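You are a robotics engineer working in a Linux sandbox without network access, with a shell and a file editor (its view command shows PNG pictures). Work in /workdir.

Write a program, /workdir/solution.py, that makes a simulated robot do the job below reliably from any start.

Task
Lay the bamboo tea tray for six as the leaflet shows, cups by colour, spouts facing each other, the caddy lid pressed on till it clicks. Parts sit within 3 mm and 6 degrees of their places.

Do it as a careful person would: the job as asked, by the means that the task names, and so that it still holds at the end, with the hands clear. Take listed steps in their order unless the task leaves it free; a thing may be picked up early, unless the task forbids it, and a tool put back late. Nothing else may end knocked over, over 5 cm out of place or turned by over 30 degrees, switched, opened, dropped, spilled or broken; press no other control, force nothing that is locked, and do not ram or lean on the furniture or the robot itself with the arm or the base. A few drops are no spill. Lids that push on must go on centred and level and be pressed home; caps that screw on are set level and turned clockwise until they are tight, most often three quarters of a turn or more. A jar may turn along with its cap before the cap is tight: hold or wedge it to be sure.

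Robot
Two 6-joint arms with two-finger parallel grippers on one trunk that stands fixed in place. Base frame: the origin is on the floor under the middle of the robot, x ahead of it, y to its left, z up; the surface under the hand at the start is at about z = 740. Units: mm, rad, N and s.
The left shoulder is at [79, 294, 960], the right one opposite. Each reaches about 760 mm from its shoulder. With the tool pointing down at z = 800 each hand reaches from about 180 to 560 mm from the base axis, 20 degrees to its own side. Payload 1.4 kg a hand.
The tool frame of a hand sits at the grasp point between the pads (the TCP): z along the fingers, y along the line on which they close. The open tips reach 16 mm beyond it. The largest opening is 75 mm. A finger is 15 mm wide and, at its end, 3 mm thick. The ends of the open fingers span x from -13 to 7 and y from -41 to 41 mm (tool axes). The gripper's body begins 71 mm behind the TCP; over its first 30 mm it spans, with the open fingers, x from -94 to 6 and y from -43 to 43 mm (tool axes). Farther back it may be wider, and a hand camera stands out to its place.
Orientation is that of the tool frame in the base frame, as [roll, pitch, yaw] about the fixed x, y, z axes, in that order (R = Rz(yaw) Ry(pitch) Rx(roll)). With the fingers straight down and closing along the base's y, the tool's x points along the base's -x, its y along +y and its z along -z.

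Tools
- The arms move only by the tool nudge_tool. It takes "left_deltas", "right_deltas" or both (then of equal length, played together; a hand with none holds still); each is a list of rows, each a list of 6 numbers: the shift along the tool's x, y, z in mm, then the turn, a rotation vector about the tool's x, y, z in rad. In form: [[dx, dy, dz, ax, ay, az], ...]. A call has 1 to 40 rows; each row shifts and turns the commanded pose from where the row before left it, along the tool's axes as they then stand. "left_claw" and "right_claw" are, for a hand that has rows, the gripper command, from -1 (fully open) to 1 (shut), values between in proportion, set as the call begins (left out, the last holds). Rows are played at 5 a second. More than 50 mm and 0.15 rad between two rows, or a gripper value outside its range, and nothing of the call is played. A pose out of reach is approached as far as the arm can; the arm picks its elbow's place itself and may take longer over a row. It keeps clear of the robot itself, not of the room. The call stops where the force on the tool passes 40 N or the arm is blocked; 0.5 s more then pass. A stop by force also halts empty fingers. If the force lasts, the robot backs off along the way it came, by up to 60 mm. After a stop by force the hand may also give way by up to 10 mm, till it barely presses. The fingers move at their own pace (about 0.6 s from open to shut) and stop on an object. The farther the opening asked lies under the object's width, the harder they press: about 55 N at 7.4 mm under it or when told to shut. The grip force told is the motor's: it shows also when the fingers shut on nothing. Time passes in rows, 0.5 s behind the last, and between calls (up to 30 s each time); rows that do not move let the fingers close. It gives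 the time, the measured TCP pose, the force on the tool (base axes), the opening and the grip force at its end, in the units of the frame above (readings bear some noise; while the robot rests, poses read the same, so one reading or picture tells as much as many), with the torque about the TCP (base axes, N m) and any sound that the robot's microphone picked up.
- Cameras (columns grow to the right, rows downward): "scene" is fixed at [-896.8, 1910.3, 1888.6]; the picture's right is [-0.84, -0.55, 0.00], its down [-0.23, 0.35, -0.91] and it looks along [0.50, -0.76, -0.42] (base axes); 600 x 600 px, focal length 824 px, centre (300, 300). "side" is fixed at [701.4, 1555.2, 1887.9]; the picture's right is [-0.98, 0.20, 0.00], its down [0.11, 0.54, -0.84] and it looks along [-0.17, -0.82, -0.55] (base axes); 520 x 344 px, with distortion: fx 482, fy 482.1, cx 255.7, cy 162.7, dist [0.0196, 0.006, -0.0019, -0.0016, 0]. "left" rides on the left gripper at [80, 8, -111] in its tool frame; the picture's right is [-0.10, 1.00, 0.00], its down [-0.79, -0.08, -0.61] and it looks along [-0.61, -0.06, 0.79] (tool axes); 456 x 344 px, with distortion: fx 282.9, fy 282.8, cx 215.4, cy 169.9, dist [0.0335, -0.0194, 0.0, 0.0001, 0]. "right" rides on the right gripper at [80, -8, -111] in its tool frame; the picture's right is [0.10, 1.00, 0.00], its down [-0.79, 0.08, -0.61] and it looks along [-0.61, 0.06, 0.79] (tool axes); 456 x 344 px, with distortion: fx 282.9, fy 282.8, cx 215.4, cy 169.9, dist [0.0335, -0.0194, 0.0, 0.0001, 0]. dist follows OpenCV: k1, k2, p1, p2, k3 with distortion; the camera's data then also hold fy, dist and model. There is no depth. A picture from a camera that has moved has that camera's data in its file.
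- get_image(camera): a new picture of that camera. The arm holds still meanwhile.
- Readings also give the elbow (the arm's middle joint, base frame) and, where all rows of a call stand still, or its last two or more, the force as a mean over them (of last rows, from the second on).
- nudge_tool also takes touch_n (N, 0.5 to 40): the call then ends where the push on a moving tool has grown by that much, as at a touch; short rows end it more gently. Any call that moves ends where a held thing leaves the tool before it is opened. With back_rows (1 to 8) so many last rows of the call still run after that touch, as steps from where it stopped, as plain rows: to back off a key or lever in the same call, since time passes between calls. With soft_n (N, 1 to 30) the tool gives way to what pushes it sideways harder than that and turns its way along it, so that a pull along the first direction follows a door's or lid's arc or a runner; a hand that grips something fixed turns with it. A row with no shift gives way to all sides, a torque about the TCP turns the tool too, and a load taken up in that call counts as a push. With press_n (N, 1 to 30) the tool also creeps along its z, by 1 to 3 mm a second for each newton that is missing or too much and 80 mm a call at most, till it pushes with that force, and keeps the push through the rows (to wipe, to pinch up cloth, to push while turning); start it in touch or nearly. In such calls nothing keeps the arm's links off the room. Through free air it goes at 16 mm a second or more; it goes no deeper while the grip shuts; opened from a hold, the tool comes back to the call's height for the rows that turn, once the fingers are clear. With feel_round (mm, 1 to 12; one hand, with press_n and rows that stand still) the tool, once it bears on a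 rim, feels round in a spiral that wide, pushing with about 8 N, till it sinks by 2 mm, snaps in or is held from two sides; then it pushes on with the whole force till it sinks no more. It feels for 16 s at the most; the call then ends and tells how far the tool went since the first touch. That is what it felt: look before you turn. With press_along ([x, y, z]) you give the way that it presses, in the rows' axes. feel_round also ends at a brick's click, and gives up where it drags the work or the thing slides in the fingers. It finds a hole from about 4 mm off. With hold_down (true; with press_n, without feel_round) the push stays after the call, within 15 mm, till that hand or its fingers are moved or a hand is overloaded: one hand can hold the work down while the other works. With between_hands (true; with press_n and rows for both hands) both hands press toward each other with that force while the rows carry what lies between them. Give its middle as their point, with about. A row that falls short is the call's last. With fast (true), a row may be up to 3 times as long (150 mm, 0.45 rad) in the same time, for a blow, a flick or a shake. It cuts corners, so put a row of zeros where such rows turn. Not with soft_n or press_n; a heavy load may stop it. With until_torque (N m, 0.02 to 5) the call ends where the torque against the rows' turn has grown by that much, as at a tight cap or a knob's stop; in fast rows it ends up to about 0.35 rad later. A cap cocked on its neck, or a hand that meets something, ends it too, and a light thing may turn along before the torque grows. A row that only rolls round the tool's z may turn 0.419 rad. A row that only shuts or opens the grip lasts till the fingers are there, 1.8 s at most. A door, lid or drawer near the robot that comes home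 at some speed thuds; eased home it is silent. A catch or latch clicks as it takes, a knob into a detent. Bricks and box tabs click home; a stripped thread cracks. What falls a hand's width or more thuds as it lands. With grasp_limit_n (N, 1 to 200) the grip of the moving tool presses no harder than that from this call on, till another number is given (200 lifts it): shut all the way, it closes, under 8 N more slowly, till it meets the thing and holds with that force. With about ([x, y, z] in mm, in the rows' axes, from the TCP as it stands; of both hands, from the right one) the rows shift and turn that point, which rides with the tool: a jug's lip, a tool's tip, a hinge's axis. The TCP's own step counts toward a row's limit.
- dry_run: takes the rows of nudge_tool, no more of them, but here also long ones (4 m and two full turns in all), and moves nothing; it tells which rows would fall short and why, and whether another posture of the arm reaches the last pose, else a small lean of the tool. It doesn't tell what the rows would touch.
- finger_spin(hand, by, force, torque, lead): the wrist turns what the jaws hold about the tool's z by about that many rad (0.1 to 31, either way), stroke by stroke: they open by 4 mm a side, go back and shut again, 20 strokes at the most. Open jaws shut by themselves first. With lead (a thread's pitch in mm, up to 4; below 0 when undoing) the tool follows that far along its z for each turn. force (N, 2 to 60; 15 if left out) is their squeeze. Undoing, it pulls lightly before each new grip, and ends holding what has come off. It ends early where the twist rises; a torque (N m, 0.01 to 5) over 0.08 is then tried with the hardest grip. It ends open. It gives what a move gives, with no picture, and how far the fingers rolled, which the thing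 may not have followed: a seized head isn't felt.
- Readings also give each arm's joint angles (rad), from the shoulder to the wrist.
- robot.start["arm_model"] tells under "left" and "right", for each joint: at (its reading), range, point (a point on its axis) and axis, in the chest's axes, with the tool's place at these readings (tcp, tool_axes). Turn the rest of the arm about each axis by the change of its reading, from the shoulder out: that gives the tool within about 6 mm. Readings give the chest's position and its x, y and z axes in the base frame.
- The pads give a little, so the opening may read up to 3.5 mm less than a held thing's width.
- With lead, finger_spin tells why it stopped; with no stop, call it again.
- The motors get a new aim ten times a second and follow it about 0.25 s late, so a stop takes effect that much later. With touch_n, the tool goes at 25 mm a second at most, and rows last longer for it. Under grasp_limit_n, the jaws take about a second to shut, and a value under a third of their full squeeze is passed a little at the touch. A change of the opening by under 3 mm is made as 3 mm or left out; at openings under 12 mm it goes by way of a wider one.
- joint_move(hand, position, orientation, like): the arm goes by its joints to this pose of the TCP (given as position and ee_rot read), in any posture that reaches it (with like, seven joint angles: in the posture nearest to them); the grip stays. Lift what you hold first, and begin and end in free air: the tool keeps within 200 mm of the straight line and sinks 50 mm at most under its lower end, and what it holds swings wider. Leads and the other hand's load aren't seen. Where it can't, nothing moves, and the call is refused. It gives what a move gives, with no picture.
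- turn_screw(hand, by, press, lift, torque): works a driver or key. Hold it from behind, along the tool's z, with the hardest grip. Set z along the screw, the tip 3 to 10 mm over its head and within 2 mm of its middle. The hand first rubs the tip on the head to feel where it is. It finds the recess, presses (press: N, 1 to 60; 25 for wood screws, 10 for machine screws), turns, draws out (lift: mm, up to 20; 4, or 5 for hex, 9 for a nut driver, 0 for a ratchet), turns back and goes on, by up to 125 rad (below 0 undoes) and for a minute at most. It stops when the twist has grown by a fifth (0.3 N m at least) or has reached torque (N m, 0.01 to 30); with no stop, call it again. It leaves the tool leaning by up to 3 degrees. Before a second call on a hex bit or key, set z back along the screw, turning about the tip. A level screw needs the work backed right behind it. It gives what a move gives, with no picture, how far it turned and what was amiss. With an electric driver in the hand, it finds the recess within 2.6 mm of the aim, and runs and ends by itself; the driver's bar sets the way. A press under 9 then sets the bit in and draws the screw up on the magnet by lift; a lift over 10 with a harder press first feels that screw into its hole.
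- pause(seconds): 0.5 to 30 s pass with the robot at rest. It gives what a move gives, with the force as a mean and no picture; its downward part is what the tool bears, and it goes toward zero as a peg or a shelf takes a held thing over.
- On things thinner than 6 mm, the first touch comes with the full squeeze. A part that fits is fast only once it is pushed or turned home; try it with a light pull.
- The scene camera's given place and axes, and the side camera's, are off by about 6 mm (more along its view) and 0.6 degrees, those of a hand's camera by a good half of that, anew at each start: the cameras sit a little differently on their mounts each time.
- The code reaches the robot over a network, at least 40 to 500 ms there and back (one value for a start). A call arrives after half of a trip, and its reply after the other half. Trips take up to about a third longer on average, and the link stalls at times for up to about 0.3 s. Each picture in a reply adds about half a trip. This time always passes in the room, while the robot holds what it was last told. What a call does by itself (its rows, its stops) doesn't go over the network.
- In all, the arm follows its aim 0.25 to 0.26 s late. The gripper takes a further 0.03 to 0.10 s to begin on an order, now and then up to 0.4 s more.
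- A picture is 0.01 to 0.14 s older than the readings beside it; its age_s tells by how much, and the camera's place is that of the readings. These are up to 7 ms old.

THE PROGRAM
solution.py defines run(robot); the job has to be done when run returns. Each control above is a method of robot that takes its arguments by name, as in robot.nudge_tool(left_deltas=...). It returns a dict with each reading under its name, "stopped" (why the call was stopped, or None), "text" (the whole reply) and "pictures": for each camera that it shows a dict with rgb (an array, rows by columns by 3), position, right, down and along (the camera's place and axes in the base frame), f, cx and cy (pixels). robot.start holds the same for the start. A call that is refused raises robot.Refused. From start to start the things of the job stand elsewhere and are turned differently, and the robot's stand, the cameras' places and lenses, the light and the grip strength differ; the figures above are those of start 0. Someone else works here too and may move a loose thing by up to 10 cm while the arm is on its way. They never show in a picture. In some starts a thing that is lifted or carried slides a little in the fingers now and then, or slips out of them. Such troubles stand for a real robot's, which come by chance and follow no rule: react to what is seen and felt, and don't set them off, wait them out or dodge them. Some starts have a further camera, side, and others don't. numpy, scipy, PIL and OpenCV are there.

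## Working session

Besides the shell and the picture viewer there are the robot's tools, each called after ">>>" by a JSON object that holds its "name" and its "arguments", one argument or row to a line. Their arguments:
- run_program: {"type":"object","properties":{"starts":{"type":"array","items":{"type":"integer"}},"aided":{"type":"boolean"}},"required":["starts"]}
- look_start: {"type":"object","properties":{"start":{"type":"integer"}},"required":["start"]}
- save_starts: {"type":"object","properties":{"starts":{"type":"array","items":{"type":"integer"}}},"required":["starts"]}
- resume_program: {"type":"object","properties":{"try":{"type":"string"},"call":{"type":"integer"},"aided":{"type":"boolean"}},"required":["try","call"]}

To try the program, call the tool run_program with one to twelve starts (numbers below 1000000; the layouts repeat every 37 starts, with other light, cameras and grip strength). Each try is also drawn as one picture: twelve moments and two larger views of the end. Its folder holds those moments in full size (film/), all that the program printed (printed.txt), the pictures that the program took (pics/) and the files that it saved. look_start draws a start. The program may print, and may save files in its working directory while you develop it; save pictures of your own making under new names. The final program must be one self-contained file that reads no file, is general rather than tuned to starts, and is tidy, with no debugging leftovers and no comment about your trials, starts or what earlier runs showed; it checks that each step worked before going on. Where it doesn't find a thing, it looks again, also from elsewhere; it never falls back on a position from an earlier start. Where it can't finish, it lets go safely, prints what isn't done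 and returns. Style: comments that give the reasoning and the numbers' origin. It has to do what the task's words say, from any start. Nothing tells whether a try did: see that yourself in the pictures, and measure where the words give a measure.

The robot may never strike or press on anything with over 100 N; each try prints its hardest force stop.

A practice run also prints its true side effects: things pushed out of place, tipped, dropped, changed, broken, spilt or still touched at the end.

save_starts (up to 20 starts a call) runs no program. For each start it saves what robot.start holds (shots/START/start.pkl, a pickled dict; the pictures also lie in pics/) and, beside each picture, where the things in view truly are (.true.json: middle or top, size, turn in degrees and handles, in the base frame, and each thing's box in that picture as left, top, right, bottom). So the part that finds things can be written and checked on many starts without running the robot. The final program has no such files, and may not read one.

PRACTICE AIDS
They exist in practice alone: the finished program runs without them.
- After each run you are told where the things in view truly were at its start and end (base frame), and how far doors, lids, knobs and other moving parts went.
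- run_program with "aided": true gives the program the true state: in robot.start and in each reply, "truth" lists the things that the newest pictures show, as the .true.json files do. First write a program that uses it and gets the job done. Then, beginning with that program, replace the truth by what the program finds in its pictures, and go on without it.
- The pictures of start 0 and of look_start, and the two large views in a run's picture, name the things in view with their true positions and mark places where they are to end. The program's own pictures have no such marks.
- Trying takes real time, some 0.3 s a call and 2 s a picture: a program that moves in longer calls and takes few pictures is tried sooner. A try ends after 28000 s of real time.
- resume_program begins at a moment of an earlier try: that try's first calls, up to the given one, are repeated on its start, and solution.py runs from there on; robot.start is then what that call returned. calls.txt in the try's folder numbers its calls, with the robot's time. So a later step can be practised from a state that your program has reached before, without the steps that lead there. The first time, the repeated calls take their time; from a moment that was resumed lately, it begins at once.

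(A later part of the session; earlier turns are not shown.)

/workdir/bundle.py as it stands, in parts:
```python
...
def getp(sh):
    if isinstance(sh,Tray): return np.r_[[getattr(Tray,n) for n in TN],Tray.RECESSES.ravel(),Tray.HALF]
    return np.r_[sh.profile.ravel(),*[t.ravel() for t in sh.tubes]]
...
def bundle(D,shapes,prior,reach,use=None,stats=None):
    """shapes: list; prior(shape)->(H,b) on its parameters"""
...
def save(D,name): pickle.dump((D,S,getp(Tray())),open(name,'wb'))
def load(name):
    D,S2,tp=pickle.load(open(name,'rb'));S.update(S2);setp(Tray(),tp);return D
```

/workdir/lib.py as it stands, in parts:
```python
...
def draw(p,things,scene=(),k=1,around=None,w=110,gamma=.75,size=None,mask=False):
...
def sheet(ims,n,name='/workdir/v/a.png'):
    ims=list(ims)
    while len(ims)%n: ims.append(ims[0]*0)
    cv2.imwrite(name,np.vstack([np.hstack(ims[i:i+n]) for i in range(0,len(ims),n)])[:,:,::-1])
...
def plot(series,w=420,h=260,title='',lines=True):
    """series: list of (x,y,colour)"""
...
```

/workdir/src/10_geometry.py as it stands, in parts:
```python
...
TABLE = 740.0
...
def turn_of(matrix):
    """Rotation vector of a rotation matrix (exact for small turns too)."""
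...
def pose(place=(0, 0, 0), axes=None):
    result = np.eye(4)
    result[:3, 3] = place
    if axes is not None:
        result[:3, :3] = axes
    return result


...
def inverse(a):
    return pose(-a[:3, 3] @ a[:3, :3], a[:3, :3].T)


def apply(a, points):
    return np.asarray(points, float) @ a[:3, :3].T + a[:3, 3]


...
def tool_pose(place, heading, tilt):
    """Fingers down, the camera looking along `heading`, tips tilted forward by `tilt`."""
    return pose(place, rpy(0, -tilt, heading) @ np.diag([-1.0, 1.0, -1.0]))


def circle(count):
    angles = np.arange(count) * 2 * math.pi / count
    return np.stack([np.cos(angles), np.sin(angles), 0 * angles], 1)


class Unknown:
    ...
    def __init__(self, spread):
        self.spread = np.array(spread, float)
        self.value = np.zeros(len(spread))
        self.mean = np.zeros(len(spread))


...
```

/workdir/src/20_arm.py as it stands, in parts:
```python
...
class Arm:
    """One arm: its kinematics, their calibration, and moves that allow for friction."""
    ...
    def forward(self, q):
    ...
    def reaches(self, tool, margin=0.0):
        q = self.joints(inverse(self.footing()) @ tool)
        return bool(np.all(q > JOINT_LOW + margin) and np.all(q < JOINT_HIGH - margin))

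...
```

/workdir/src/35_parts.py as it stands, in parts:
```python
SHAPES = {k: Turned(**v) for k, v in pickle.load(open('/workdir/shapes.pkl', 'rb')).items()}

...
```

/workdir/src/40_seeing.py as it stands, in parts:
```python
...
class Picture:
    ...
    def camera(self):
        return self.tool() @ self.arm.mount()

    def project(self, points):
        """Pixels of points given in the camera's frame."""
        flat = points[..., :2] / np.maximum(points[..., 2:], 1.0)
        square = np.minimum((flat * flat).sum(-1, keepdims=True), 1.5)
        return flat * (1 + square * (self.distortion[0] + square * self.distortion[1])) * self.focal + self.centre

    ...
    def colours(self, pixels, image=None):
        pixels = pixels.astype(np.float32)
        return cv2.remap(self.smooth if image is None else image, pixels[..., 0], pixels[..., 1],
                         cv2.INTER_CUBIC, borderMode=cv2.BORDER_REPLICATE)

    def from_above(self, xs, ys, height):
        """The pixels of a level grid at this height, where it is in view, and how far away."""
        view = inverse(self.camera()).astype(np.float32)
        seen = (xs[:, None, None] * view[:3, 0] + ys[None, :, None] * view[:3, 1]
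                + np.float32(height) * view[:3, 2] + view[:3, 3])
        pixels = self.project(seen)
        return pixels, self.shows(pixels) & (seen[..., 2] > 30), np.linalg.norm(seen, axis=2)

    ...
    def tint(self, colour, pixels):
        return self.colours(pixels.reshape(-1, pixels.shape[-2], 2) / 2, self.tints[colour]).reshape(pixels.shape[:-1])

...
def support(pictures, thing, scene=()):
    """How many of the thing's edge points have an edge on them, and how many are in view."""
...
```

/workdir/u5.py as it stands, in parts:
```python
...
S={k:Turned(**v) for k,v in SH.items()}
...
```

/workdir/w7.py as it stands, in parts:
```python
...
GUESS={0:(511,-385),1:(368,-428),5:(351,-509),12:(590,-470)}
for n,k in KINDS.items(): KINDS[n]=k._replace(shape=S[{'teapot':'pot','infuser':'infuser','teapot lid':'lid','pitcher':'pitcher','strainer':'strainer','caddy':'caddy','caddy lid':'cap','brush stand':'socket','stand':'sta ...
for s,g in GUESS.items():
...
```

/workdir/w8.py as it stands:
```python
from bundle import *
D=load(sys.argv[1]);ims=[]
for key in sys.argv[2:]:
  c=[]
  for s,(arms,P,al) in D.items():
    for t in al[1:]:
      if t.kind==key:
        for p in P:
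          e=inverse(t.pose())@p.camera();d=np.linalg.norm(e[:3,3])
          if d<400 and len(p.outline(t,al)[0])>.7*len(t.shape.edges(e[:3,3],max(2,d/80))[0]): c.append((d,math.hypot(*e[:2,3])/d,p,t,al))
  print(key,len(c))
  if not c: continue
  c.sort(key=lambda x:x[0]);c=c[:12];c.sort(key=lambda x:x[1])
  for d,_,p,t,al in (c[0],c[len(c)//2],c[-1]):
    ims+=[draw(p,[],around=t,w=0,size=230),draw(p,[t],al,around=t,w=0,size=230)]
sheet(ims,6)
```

View /workdir/v/a.png

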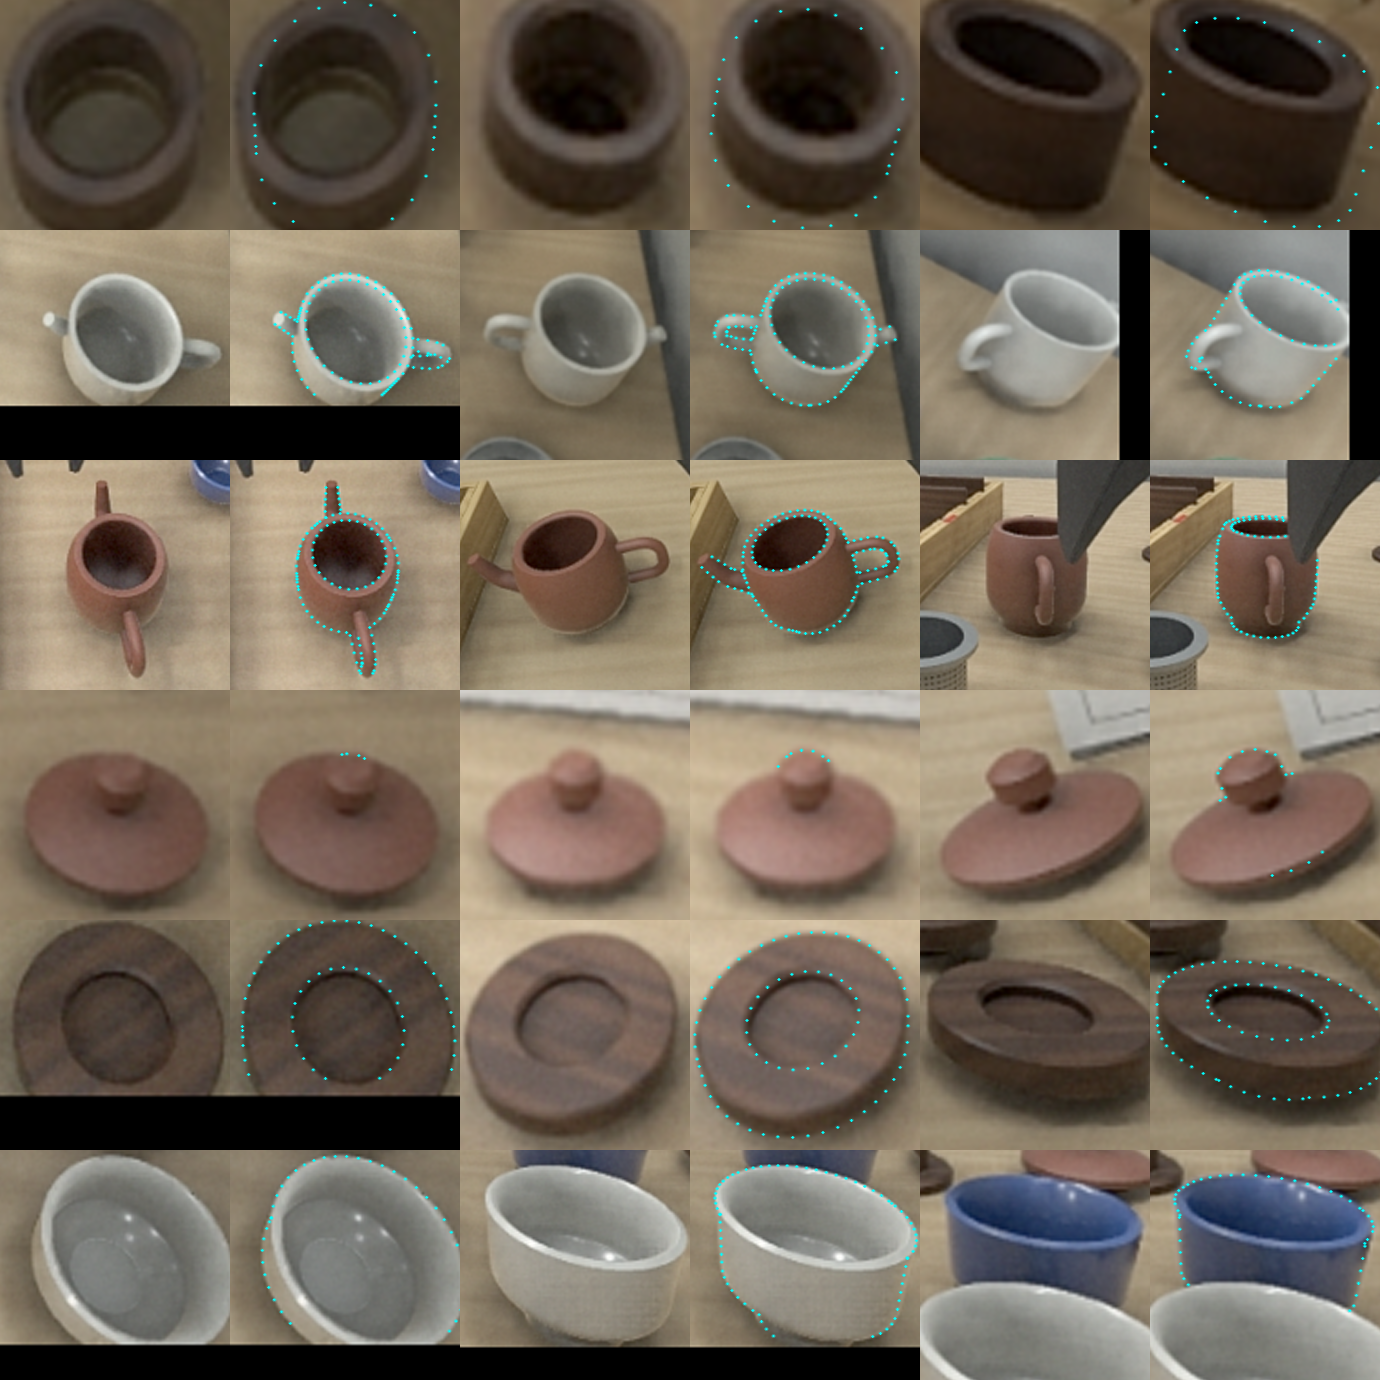

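```bash
cd /workdir && cat > w9.py <<'EOF'
from bundle import *
D=load('d6.pkl')
NEW=dict(
 lid=dict(profile=[(0,0),(16.5,0),(16.5,7),(24.8,7),(24.8,10),(17,14),(4.5,17),(4.5,20),(7.4,22),(7.3,28),(5,30.5),(0,31)],marks=[]),
 holder=dict(profile=[(0,0),(13.5,0),(13.5,16),(9.5,16),(9.5,0.5),(0,0.5)],marks=[3]),
 socket=dict(profile=[(0,0),(23.8,0),(23.8,4.5),(13.6,4.5),(13.6,21),(9.5,21),(9.5,5),(0,5)],marks=[]),
 caddy=dict(profile=[(0,0),(21.7,0),(21.7,33.6),(21.7,45.5),(21.7,53.5),(19.5,53.5),(19.5,63.7),(18.7,63.7),(18.7,2),(0,2)],marks=[2,3,7]),
 brush=dict(profile=[(0,0),(7.7,0),(7.7,43),(8.1,43.3),(8.1,50),(7.6,50.3),(10.5,71),(7.6,81),(3.4,85),(0,86.5)],marks=[3,4]),
 strainer=dict(profile=[(0,0),(16,0),(21,4),(23,9),(28.4,9),(28.5,18),(27.5,18),(27.5,10),(21.5,10),(19.5,4),(15,1),(0,1)],marks=[5]),
 pitcher=dict(profile=[(0,0),(17.5,0),(17.5,6),(24.6,9.5),(26.8,16.2),(26.9,38),(26.9,58.3),(24,58.3),(24,18),(0,10)],marks=[7],tubes=S['pitcher'].tubes),
)
for k,v in NEW.items(): S[k].__init__(**v)
for n,k in KINDS.items(): KINDS[n]=k._replace(shape=S[{'teapot':'pot','infuser':'infuser','teapot lid':'lid','pitcher':'pitcher','strainer':'strainer','caddy':'caddy','caddy lid':'cap','brush stand':'socket','stand':'stand'}.get(n,'cup')])
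for s,(arms,P,al) in D.items():
    for t in al:
        if t.name=='holder': t.put(al[0].pose()@pose([121.1,42,22]),(2,2,.01,1e-4,1e-4,.1))
shapes=[S[k] for k in S];P0={id(s):getp(s) for s in shapes}
def prior(s):
    v=getp(s);w=np.full(len(v),.5);n=s.profile.size
    w[[0,1,3,n-2]]=1e6
    H=np.diag(w);p0=P0[id(s)][:n].reshape(-1,2)
    for i in range(len(p0)-1):
        L=np.linalg.norm(p0[i+1]-p0[i])
        for c in(0,1):
            d=np.zeros(len(v));d[2*i+c]=-1;d[2*i+2+c]=1
            H+=np.outer(d,d)*(300 if abs(p0[i+1,c]-p0[i,c])<.01 and L<12 else 200/L**2)
    return H+3*np.eye(len(v)),H@(P0[id(s)]-v)
for r in(4,3,3,2,2):
    st=[];bundle(D,shapes,prior,r,stats=st)
for k,s in S.items(): print(k,s.profile.round(1).tolist(),[t.round(1).tolist() for t in s.tubes])
print(np.array([(inverse(al[0].pose())@t.pose())[:2,3] for _,_,al in D.values() for t in al if t.name=='holder']).T)
save(D,'d7.pkl')
pickle.dump({k:dict(profile=s.profile,marks=s.marks,tubes=s.tubes) for k,s in S.items()},open('shapes.pkl','wb'))
EOF
time OMP_NUM_THREADS=1 python3 w9.py;  rm -f v/a.png; OMP_NUM_THREADS=1 python3 w8.py d7.pkl holder lid infuser strainer caddy cap
```

```text
pot [[-0.0, -0.0], [20.2, -0.0], [20.4, 5.0], [24.6, 9.2], [28.8, 17.1], [29.4, 28.0], [29.8, 40.9], [28.6, 52.8], [25.0, 61.9], [20.7, 61.3], [21.0, 54.0], [25.0, 35.0], [20.0, 10.0], [-0.0, 8.0]] [[[-28.1, 49.7, 3.5], [-44.6, 52.4, 3.5], [-51.1, 49.5, 3.5], [-54.0, 42.9, 3.4], [-53.8, 32.1, 3.3], [-49.7, 26.0, 3.4], [-44.1, 24.0, 3.4], [-29.1, 21.5, 3.4]], [[30.0, 28.8, 6.0], [42.9, 38.1, 5.0], [49.8, 55.3, 3.5]]]
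infuser [[0.0, 0.0], [18.7, 0.0], [20.1, 42.0], [23.2, 43.0], [24.5, 44.3], [18.5, 44.3], [18.0, 1.0], [-0.0, 1.0]] []
lid [[-0.0, 0.0], [15.8, 0.0], [15.9, 7.4], [24.9, 7.4], [24.9, 9.8], [17.1, 14.0], [4.5, 17.1], [4.5, 20.1], [7.4, 22.1], [7.3, 28.1], [5.0, 30.7], [0.0, 31.1]] []
cup [[-0.0, -0.0], [11.6, -0.0], [12.4, 7.4], [17.8, 11.2], [22.5, 14.0], [23.5, 32.1], [25.0, 35.6], [23.4, 36.9], [22.3, 36.0], [21.0, 16.0], [14.0, 11.0], [-0.0, 10.0]] []
stand [[-0.0, -0.0], [17.0, -0.0], [16.5, 7.0], [27.8, 7.7], [28.0, 15.8], [14.9, 15.3], [14.0, 12.0], [0.0, 12.0]] []
pitcher [[0.0, 0.0], [17.5, 0.0], [17.5, 6.1], [24.7, 9.8], [26.8, 16.3], [26.8, 38.0], [27.1, 58.0], [24.0, 57.9], [24.0, 18.0], [0.0, 10.0]] [[[-25.0, 48.8, 2.4], [-38.8, 49.9, 2.8], [-45.4, 46.6, 2.8], [-46.1, 35.9, 3.2], [-44.6, 27.2, 3.1], [-38.2, 23.1, 2.6], [-26.0, 22.2, 2.7]], [[25.9, 40.1, 3.9], [38.8, 55.4, 3.2]]]
strainer [[-0.0, 0.0], [15.9, 0.0], [20.8, 4.0], [22.7, 9.0], [28.1, 9.0], [28.4, 18.3], [27.4, 18.3], [27.4, 10.1], [21.5, 10.1], [19.5, 4.1], [15.0, 1.1], [-0.0, 1.0]] []
caddy [[-0.0, 0.0], [21.0, 0.0], [21.8, 33.5], [21.7, 45.7], [21.7, 54.0], [19.2, 54.0], [19.1, 63.7], [18.4, 63.9], [18.7, 2.0], [-0.0, 2.0]] []
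cap [[0.0, 0.0], [22.7, 0.0], [23.0, 13.1], [20.9, 14.5], [0.0, 14.5]] []
brush [[0.0, -0.0], [8.2, -0.0], [7.7, 42.7], [8.1, 43.0], [8.1, 49.4], [7.6, 49.7], [10.6, 70.8], [7.7, 80.6], [3.4, 84.4], [-0.0, 85.9]] []
socket [[-0.0, 0.0], [23.8, 0.0], [23.8, 4.3], [13.7, 4.3], [13.8, 21.2], [9.7, 21.2], [9.5, 5.1], [0.0, 5.1]] []
holder [[0.0, 0.0], [13.7, 0.0], [13.3, 15.8], [9.7, 15.8], [9.5, 0.4], [0.0, 0.4]] []
[[120.92 120.7  120.48 120.44 120.39 120.48 120.68 120.56 120.28 120.69 120.55 120.57 120.38]
 [ 42.55  42.22  42.65  42.41  42.3   42.73  42.45  42.05  43.18  42.11  42.46  42.18  42.66]]
holder 65
lid 36
infuser 18
strainer 4
caddy 26
cap 16
real	1m8.776s
user	1m7.043s
sys	0m1.641s
```

View /workdir/v/a.png

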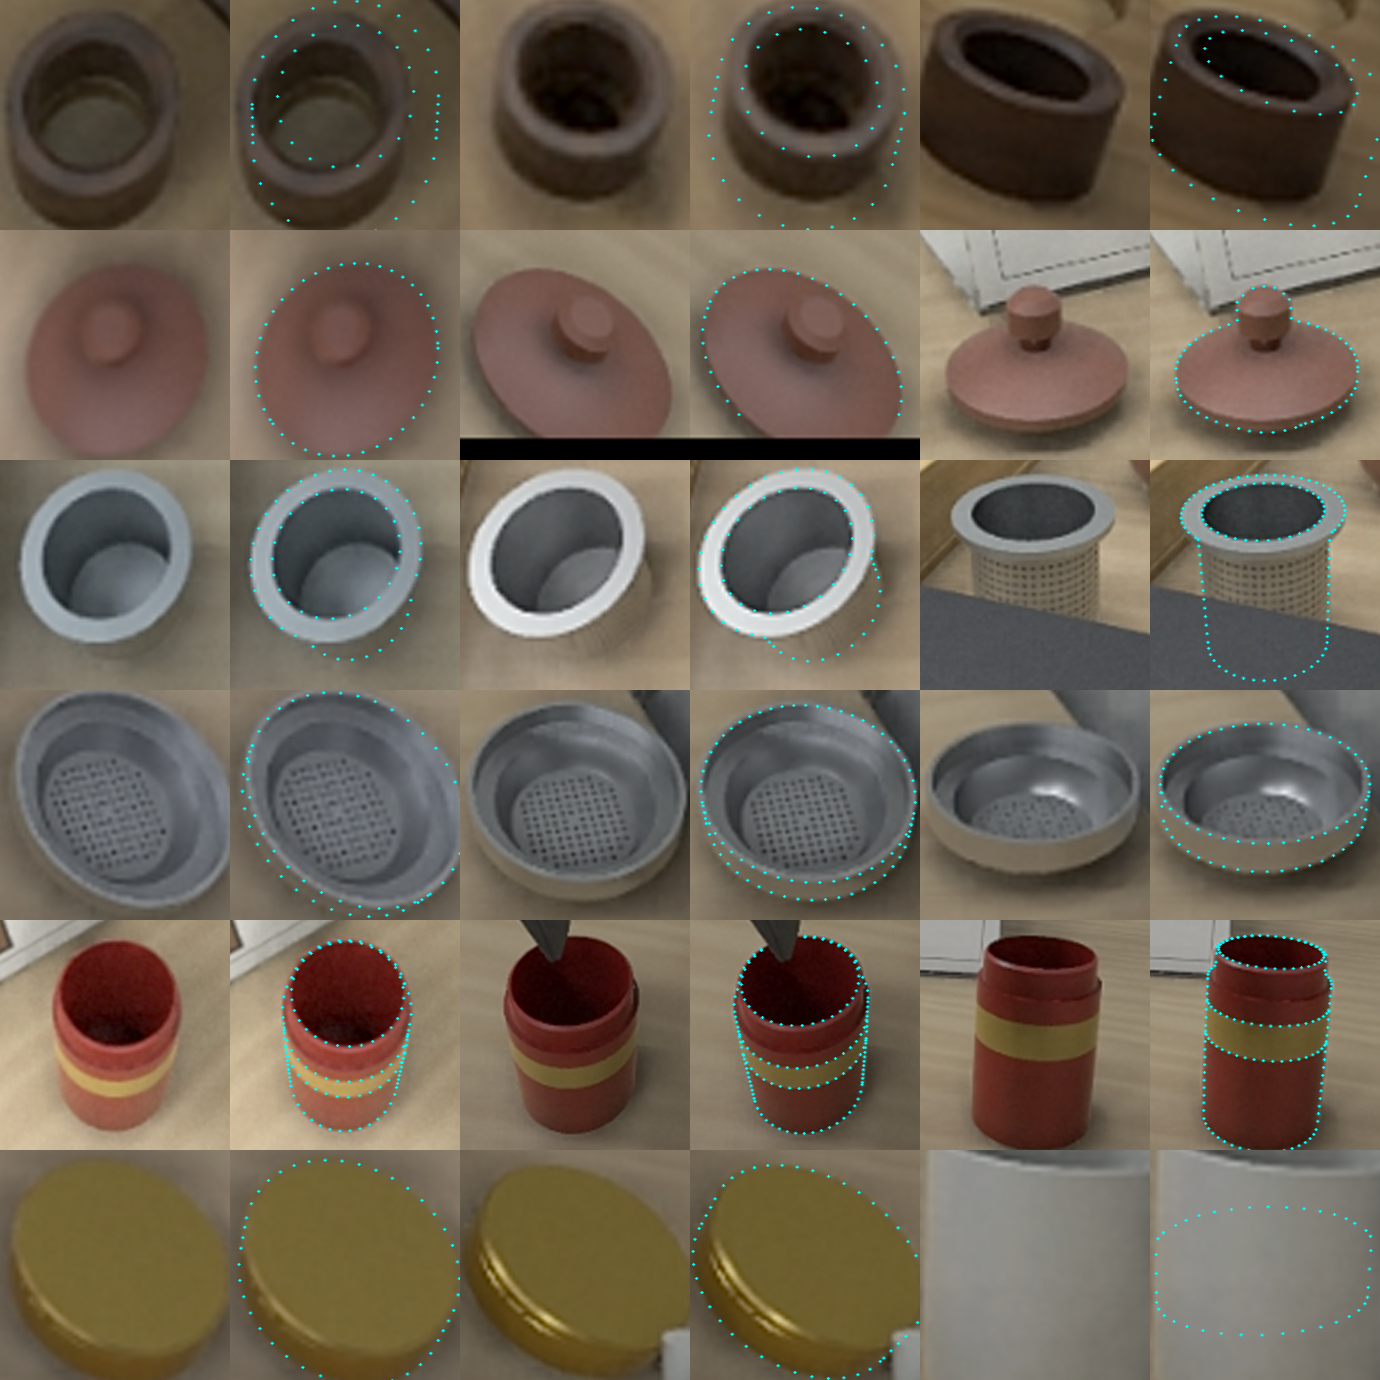

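```bash
cd /workdir && cat > w10.py <<'EOF'
from bundle import *
D=load('d7.pkl');c=[]
for s,(arms,P,al) in D.items():
    t=[t for t in al if t.name=='holder'][0]
    for i,p in enumerate(P):
        d=np.linalg.norm((inverse(t.pose())@p.camera())[:3,3]);f,n=support([p],t,al)
        if d<300 and n>20: c.append((d,s,i,f/n,support([p],al[0],al),p,t,al))
c.sort(key=lambda x:x[0])
for x in c[:18]: print('%.0f'%x[0],x[1],x[2],'%.2f'%x[3],'%d/%d'%x[4])
sheet([draw(p,[t],al,around=t,w=0,size=200) for *_,p,t,al in c[:18]],6)
EOF
rm -f v/a.png; OMP_NUM_THREADS=1 python3 w10.py
```

```text
227 0 23 0.45 261/348
258 0 4 0.44 329/376
259 0 14 0.40 426/523
261 12 12 0.48 98/119
271 0 21 0.43 380/465
278 12 11 0.48 254/351
279 6 12 0.38 138/165
280 2 11 0.45 275/372
280 13 11 0.46 302/399
283 20 11 0.48 327/422
283 23 11 0.58 342/431
284 6 13 0.48 154/190
286 0 17 0.51 244/297
290 17 12 0.37 167/205
290 11 11 0.48 291/390
294 0 18 0.42 332/423
297 13 2 0.43 271/343
```

View /workdir/v/a.png

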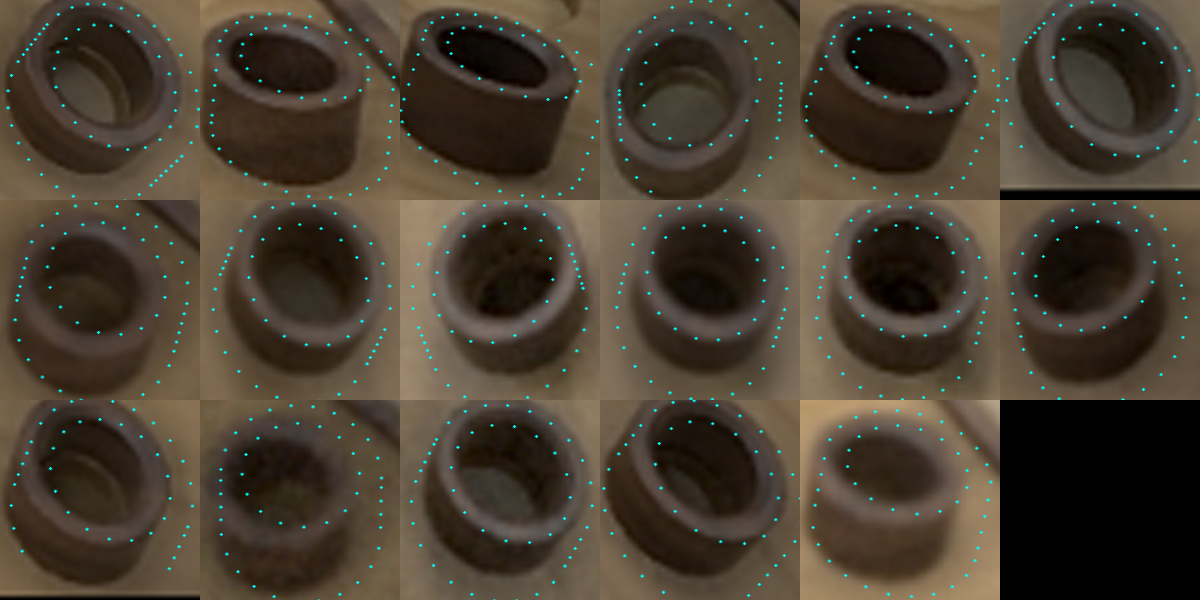

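```bash
cd /workdir && cat > w11.py <<'EOF'
from bundle import *
D=load('d7.pkl');c=[]
for s,(arms,P,al) in D.items():
    t=[t for t in al if t.name=='holder'][0]
    for i,p in enumerate(P):
        d=np.linalg.norm((inverse(t.pose())@p.camera())[:3,3]);f,n=support([p],t,al)
        if d<340 and n>20: c.append((d,p,t,al))
c.sort(key=lambda x:x[0]);c=c[:30]
def sc(v):
    u,w,ro,ri,h=v;S['holder'].__init__([(0,0),(ro,0),(ro,h),(ri,h),(ri,0.5),(0,0.5)],[3]);F=N=0
    for d,p,t,al in c:
        t.put(al[0].pose()@pose([u,w,22]),(2,2,.01,1e-4,1e-4,.1));f,n=support([p],t);F+=f;N+=n
    return F/N
R=sorted([(sc((u,w,11.5,8.5,16)),u,w) for u in np.arange(117,125.1,1) for w in np.arange(39,47.1,1)])[::-1];print(R[:4])
from scipy.optimize import minimize
r=minimize(lambda v:-sc(v),[R[0][1],R[0][2],11.5,8.5,16],method='Nelder-Mead',options=dict(initial_simplex=np.array([R[0][1],R[0][2],11.5,8.5,16])+np.vstack([np.zeros(5),.5*np.eye(5)]),maxfev=150));print(r.x,r.fun);sc(r.x)
sheet([draw(p,[t],al,around=t,w=0,size=200) for _,p,t,al in c[:12]],6)
EOF
rm -f v/a.png; OMP_NUM_THREADS=1 python3 w11.py
```

```text
[(np.float64(0.6371985980468943), np.float64(118.0), np.float64(43.0)), (np.float64(0.6331636273638531), np.float64(117.0), np.float64(43.0)), (np.float64(0.5942754165383839), np.float64(117.0), np.float64(44.0)), (np.float64(0.5878881308266615), np.float64(119.0), np.float64(43.0))]
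[117.98  44.02  12.45   8.55  15.27] -0.8285352224526462
```

View /workdir/v/a.png

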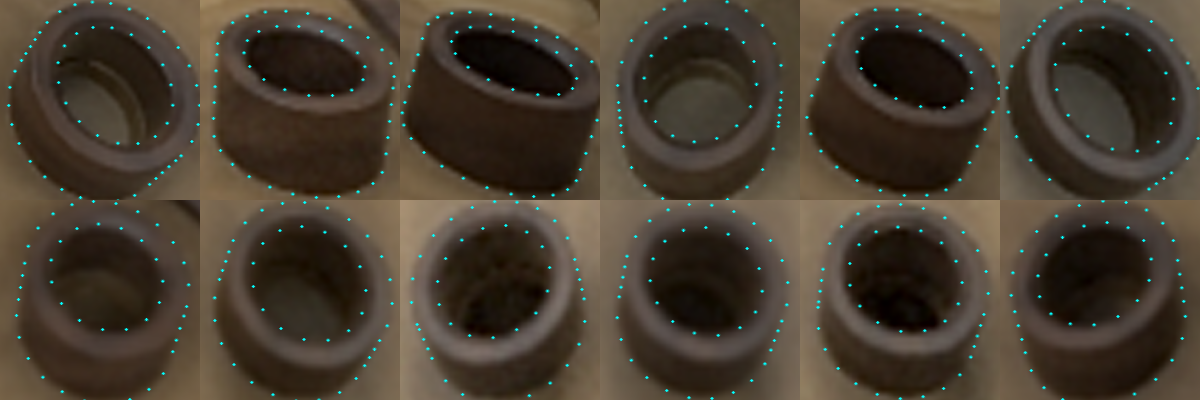

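```bash
cd /workdir
cat > w12.py <<'EOF'
from bundle import *
D=load('d7.pkl');ims=[]
xs,ys=np.arange(100,960,4,np.float32),np.arange(-720,680,4,np.float32)
for s in (1,2,5,6,12,16,17,20):
    arms,P,al=D[s];W=0;C=0;T=0;G=0
    for p in P:
        px,vis,d=p.from_above(xs,ys,TABLE);w=vis*(300/np.maximum(d,200))**4
        W=W+w;C=C+w[...,None]*p.colours(px);T=T+w*(p.tint('table',px)+p.tint('bamboo',px));G=G+w*p.tint('grey',px)
    W=W+1e-6
    ims+=[(C/W[...,None])[::-1,::-1].clip(0,255).astype('u1'),(np.stack([G/W,T/W,0*W+(W<1e-4)],-1)*255)[::-1,::-1].clip(0,255).astype('u1')]
sheet(ims,4)
EOF
rm -f v/a.png; OMP_NUM_THREADS=1 python3 w12.py
```

```text
(no output)
```

View /workdir/v/a.png

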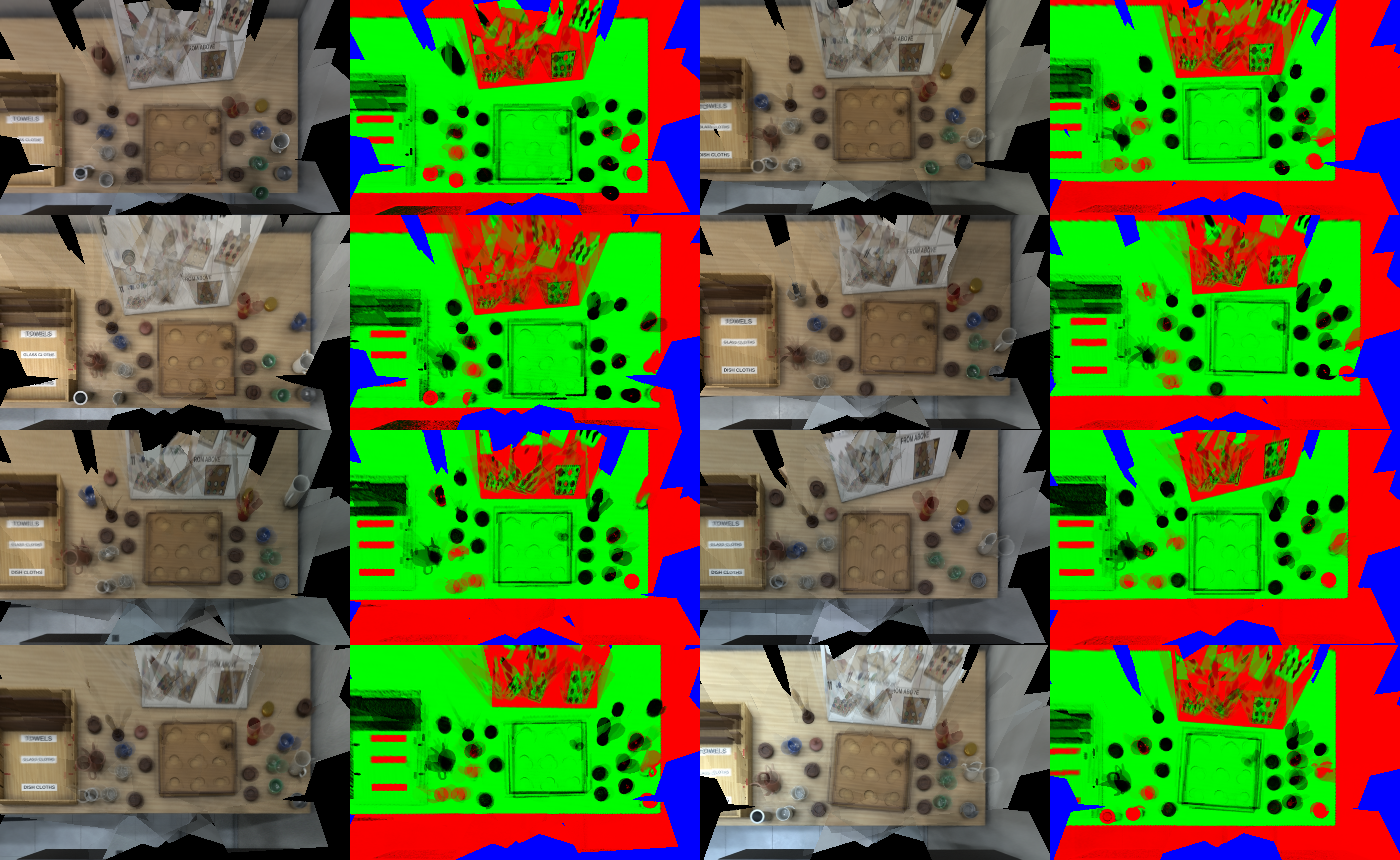

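```bash
cd /workdir && cat > w13.py <<'EOF'
from bundle import *
D=load('d7.pkl');ims=[]
def line(im,p,A,B,c,k):
    X=np.linspace(A,B,60);z=apply(inverse(p.camera()),X);u=p.project(z[(z[:,2]>20)&(abs(z[:,0])<1.2*z[:,2])&(abs(z[:,1])<z[:,2])]);H,W=p.rgb.shape[:2]
    for v in u: cv2.circle(im,(int(k*(W-1-v[0])),int(k*(H-1-v[1]))),1,c,-1)
for s,ye,xb in ((12,-473,0),(17,-537,0)):
    arms,P,al=D[s]
    for p in [p for p in P if p.arm.name=='right'][-4:]:
        if len(ims)%3==0 and p is [p for p in P if p.arm.name=='right'][-4]: continue
        im=draw(p,[],k=1.1,gamma=.6)
        line(im,p,[100,ye,740],[950,ye,740],(255,0,0),1.1)
        for g,c in((0,(255,255,0)),(50,(0,255,0)),(100,(0,255,255))): line(im,p,[-500,ye-g,0],[950,ye-g,0],c,1.1)
        ims.append(im)
sheet(ims,3)
EOF
rm -f v/a.png; OMP_NUM_THREADS=1 python3 w13.py
```

```text
(no output)
```

View /workdir/v/a.png

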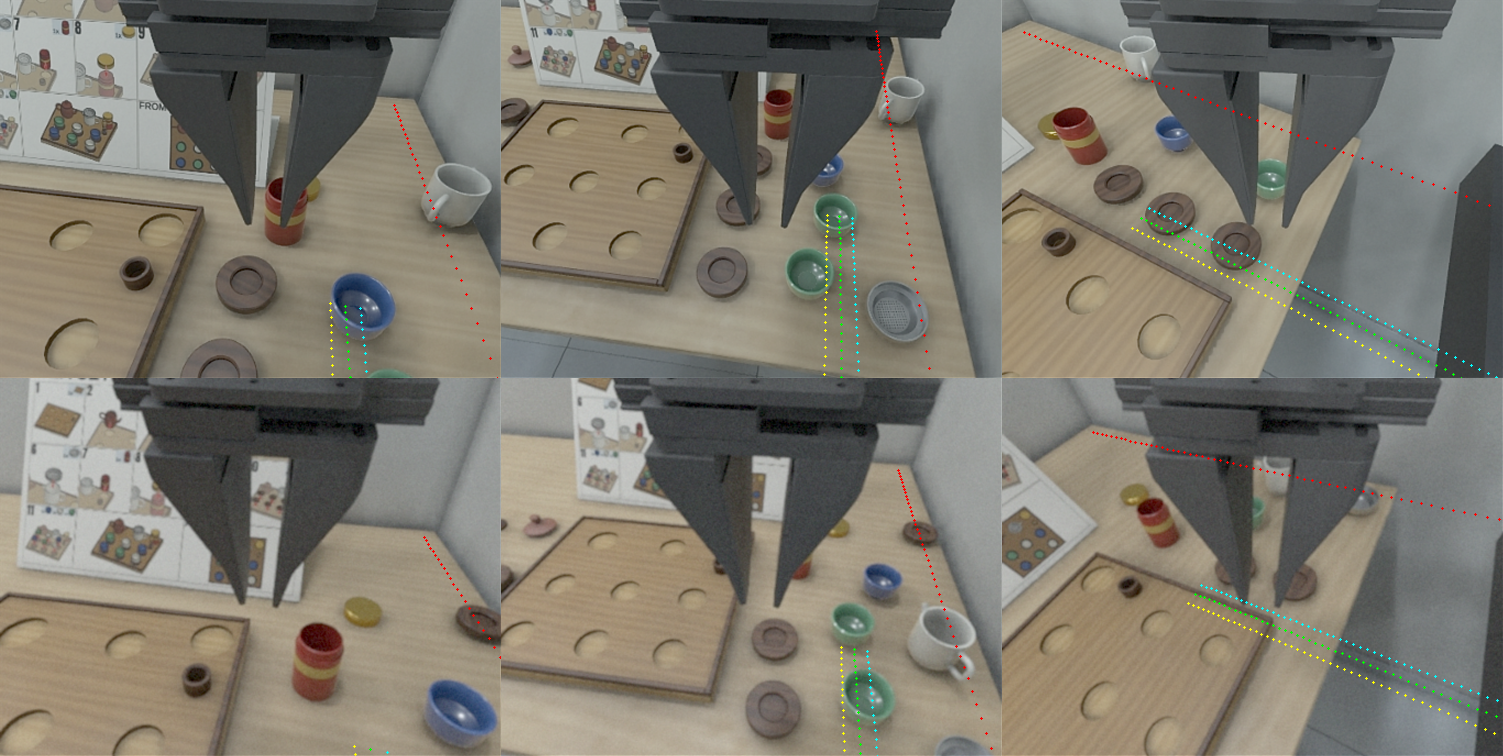

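```bash
cd /workdir && cat > w14.py <<'EOF'
from bundle import *
D=load('d7.pkl');ims=[]
xs,ys=np.arange(100,960,4,np.float32),np.arange(-720,680,4,np.float32)
for s in D:
    if s==0: continue
    arms,P,al=D[s];W=0;T=0
    for p in P:
        px,vis,d=p.from_above(xs,ys,TABLE);w=vis*(300/np.maximum(d,200))**4
        W=W+w;T=T+w*p.tint('grey',px)
    g=(T/(W+1e-6)-.5)*(W>1e-4)
    prof=g[(xs>280)&(xs<850)].sum(0);c=np.cumsum(prof[ys<-350]);ye=ys[c.argmax()]+2
    prof=g[:,abs(ys)<350].sum(1);xe=xs[np.cumsum(prof[xs<400]).argmax()]+2
    # floor junction: profile across y at z=0
    p=[p for p in P if p.arm.name=='right'][-1];yy=np.arange(ye+100,ye-200,-2,np.float32);px,vis,d=p.from_above(np.arange(-250,50,5,np.float32),yy,0)
    v=(p.colours(px).mean(2)*vis).sum(0)/(vis.sum(0)+1e-6)
    print(s,ye,xe,'nearest thing to edge %.0f'%min(t.pose()[1,3]-ye for t in al[1:]),'near edge %.0f'%min(t.pose()[0,3]-xe for t in al[1:]))
    ims.append(plot([(ye-yy[vis.sum(0)>3],v[vis.sum(0)>3],(200,0,0))],300,180,str(s)))
sheet(ims,4)
EOF
rm -f v/a.png; OMP_NUM_THREADS=1 python3 w14.py
```

```text
1 -514.0 186.0 nearest thing to edge 59 near edge 8
2 -466.0 234.0 nearest thing to edge 60 near edge 52
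5 -566.0 186.0 nearest thing to edge 37 near edge 43
6 -566.0 234.0 nearest thing to edge 47 near edge 29
11 -466.0 234.0 nearest thing to edge 49 near edge 42
12 -514.0 282.0 nearest thing to edge 71 near edge 41
13 -466.0 186.0 nearest thing to edge 60 near edge 43
16 -514.0 282.0 nearest thing to edge 53 near edge 43
17 -566.0 282.0 nearest thing to edge 35 near edge 48
20 -466.0 234.0 nearest thing to edge 66 near edge 38
21 -462.0 234.0 nearest thing to edge 56 near edge 32
23 -466.0 234.0 nearest thing to edge 55 near edge 49
```

View /workdir/v/a.png

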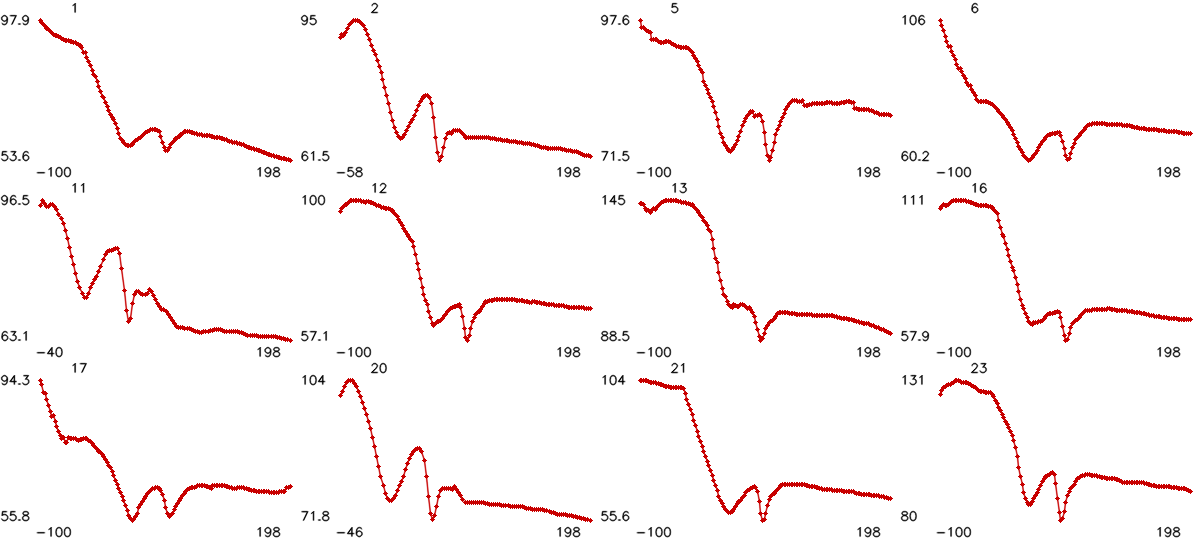

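```bash
cd /workdir && cat > e7.py <<'EOF'


def run(robot):
    arm = Arm(robot, "left")
    start = arm.forward(arm.q)
    out = open("dry.txt", "w")
    def rows(tools):
        last, r = start, []
        for t in tools:
            s = inverse(last) @ t
            r.append([*s[:3, 3].tolist(), *turn_of(s[:3, :3]).tolist()]); last = t
        return r
    for tilt, heading, z in ((0, 0, 765), (0.4, 0, 765), (0, -1.2, 765), (0, 0, 850), (0.4, 0, 830), (0.8, 0, 850)):
        for y in (40, 120, 200, 300, 400, 500):
            xs = list(range(420, 90, -10))
            try:
                t = robot.dry_run(left_deltas=rows([tool_pose((420, y, 900), heading, tilt)] + [tool_pose((x, y, z), heading, tilt) for x in xs]))["text"]
            except robot.Refused as e:
                t = "REFUSED " + str(e)
            mine = [x for x in xs if not arm.reaches(tool_pose((x, y, z), heading, tilt))]
            out.write(f"tilt {tilt} head {heading} z {z} y {y} mine {mine[:1]}: {t}\n")
EOF
cat src/10_geometry.py src/20_arm.py e7.py > solution.py
```

```text
(no output)
```

>>> {"name": "run_program", "arguments": {
  "starts": [1]
}}

```text
start 1: the program ran to its end; ended at 3 s after 36 calls; force stops 0; side effects: none; picture: runs/011_start1/film.png
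truly, at the start (base frame, mm): bamboo tea tray middle [375.0, -55.0, 759.0], turned -90.0 degrees; cup stand middle [257.0, 140.0, 748.0], turned -86.0 degrees; green tea cup middle [300.0, -342.0, 758.0], turned 6.0 degrees; cup stand middle [260.0, -262.0, 748.0], turned -102.0 degrees; white tea cup middle [338.0, 241.0, 758.0], turned -71.0 degrees; cup stand middle [356.0, 151.0, 748.0], turned -81.0 degrees; blue tea cup middle [428.0, -345.0, 758.0], turned -88.0 degrees; cup stand middle [401.0, -266.0, 748.0], turned -108.0 degrees; blue tea cup middle [419.0, 245.0, 758.0], turned -96.0 degrees; cup stand middle [486.0, 352.0, 748.0], turned 5.0 degrees; green tea cup middle [194.0, -343.0, 758.0], turned -81.0 degrees; cup stand middle [485.0, -455.0, 748.0], turned 123.0 degrees; white tea cup middle [242.0, 239.0, 758.0], turned -112.0 degrees; clay teapot middle [681.0, 243.0, 771.0], turned -163.0 degrees; tea infuser middle [266.0, 325.0, 762.0], turned 128.0 degrees; teapot lid middle [477.0, 149.0, 755.0], turned 47.0 degrees
truly, at the end (base frame, mm): bamboo tea tray middle [375.0, -55.0, 759.0], turned -90.0 degrees; cup stand middle [257.0, 140.0, 748.0], turned -86.0 degrees; green tea cup middle [300.0, -342.0, 758.0], turned 6.0 degrees; cup stand middle [260.0, -262.0, 748.0], turned -102.0 degrees; white tea cup middle [338.0, 241.0, 758.0], turned -71.0 degrees; cup stand middle [356.0, 151.0, 748.0], turned -81.0 degrees; blue tea cup middle [428.0, -345.0, 758.0], turned -88.0 degrees; cup stand middle [401.0, -266.0, 748.0], turned -108.0 degrees; blue tea cup middle [419.0, 245.0, 758.0], turned -96.0 degrees; cup stand middle [486.0, 352.0, 748.0], turned 5.0 degrees; green tea cup middle [194.0, -343.0, 758.0], turned -81.0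 degrees; cup stand middle [485.0, -455.0, 748.0], turned 123.0 degrees; white tea cup middle [242.0, 239.0, 758.0], turned -112.0 degrees; clay teapot middle [681.0, 243.0, 771.0], turned -163.0 degrees; tea infuser middle [266.0, 325.0, 762.0], turned 128.0 degrees; teapot lid middle [477.0, 149.0, 755.0], turned 47.0 degrees
```

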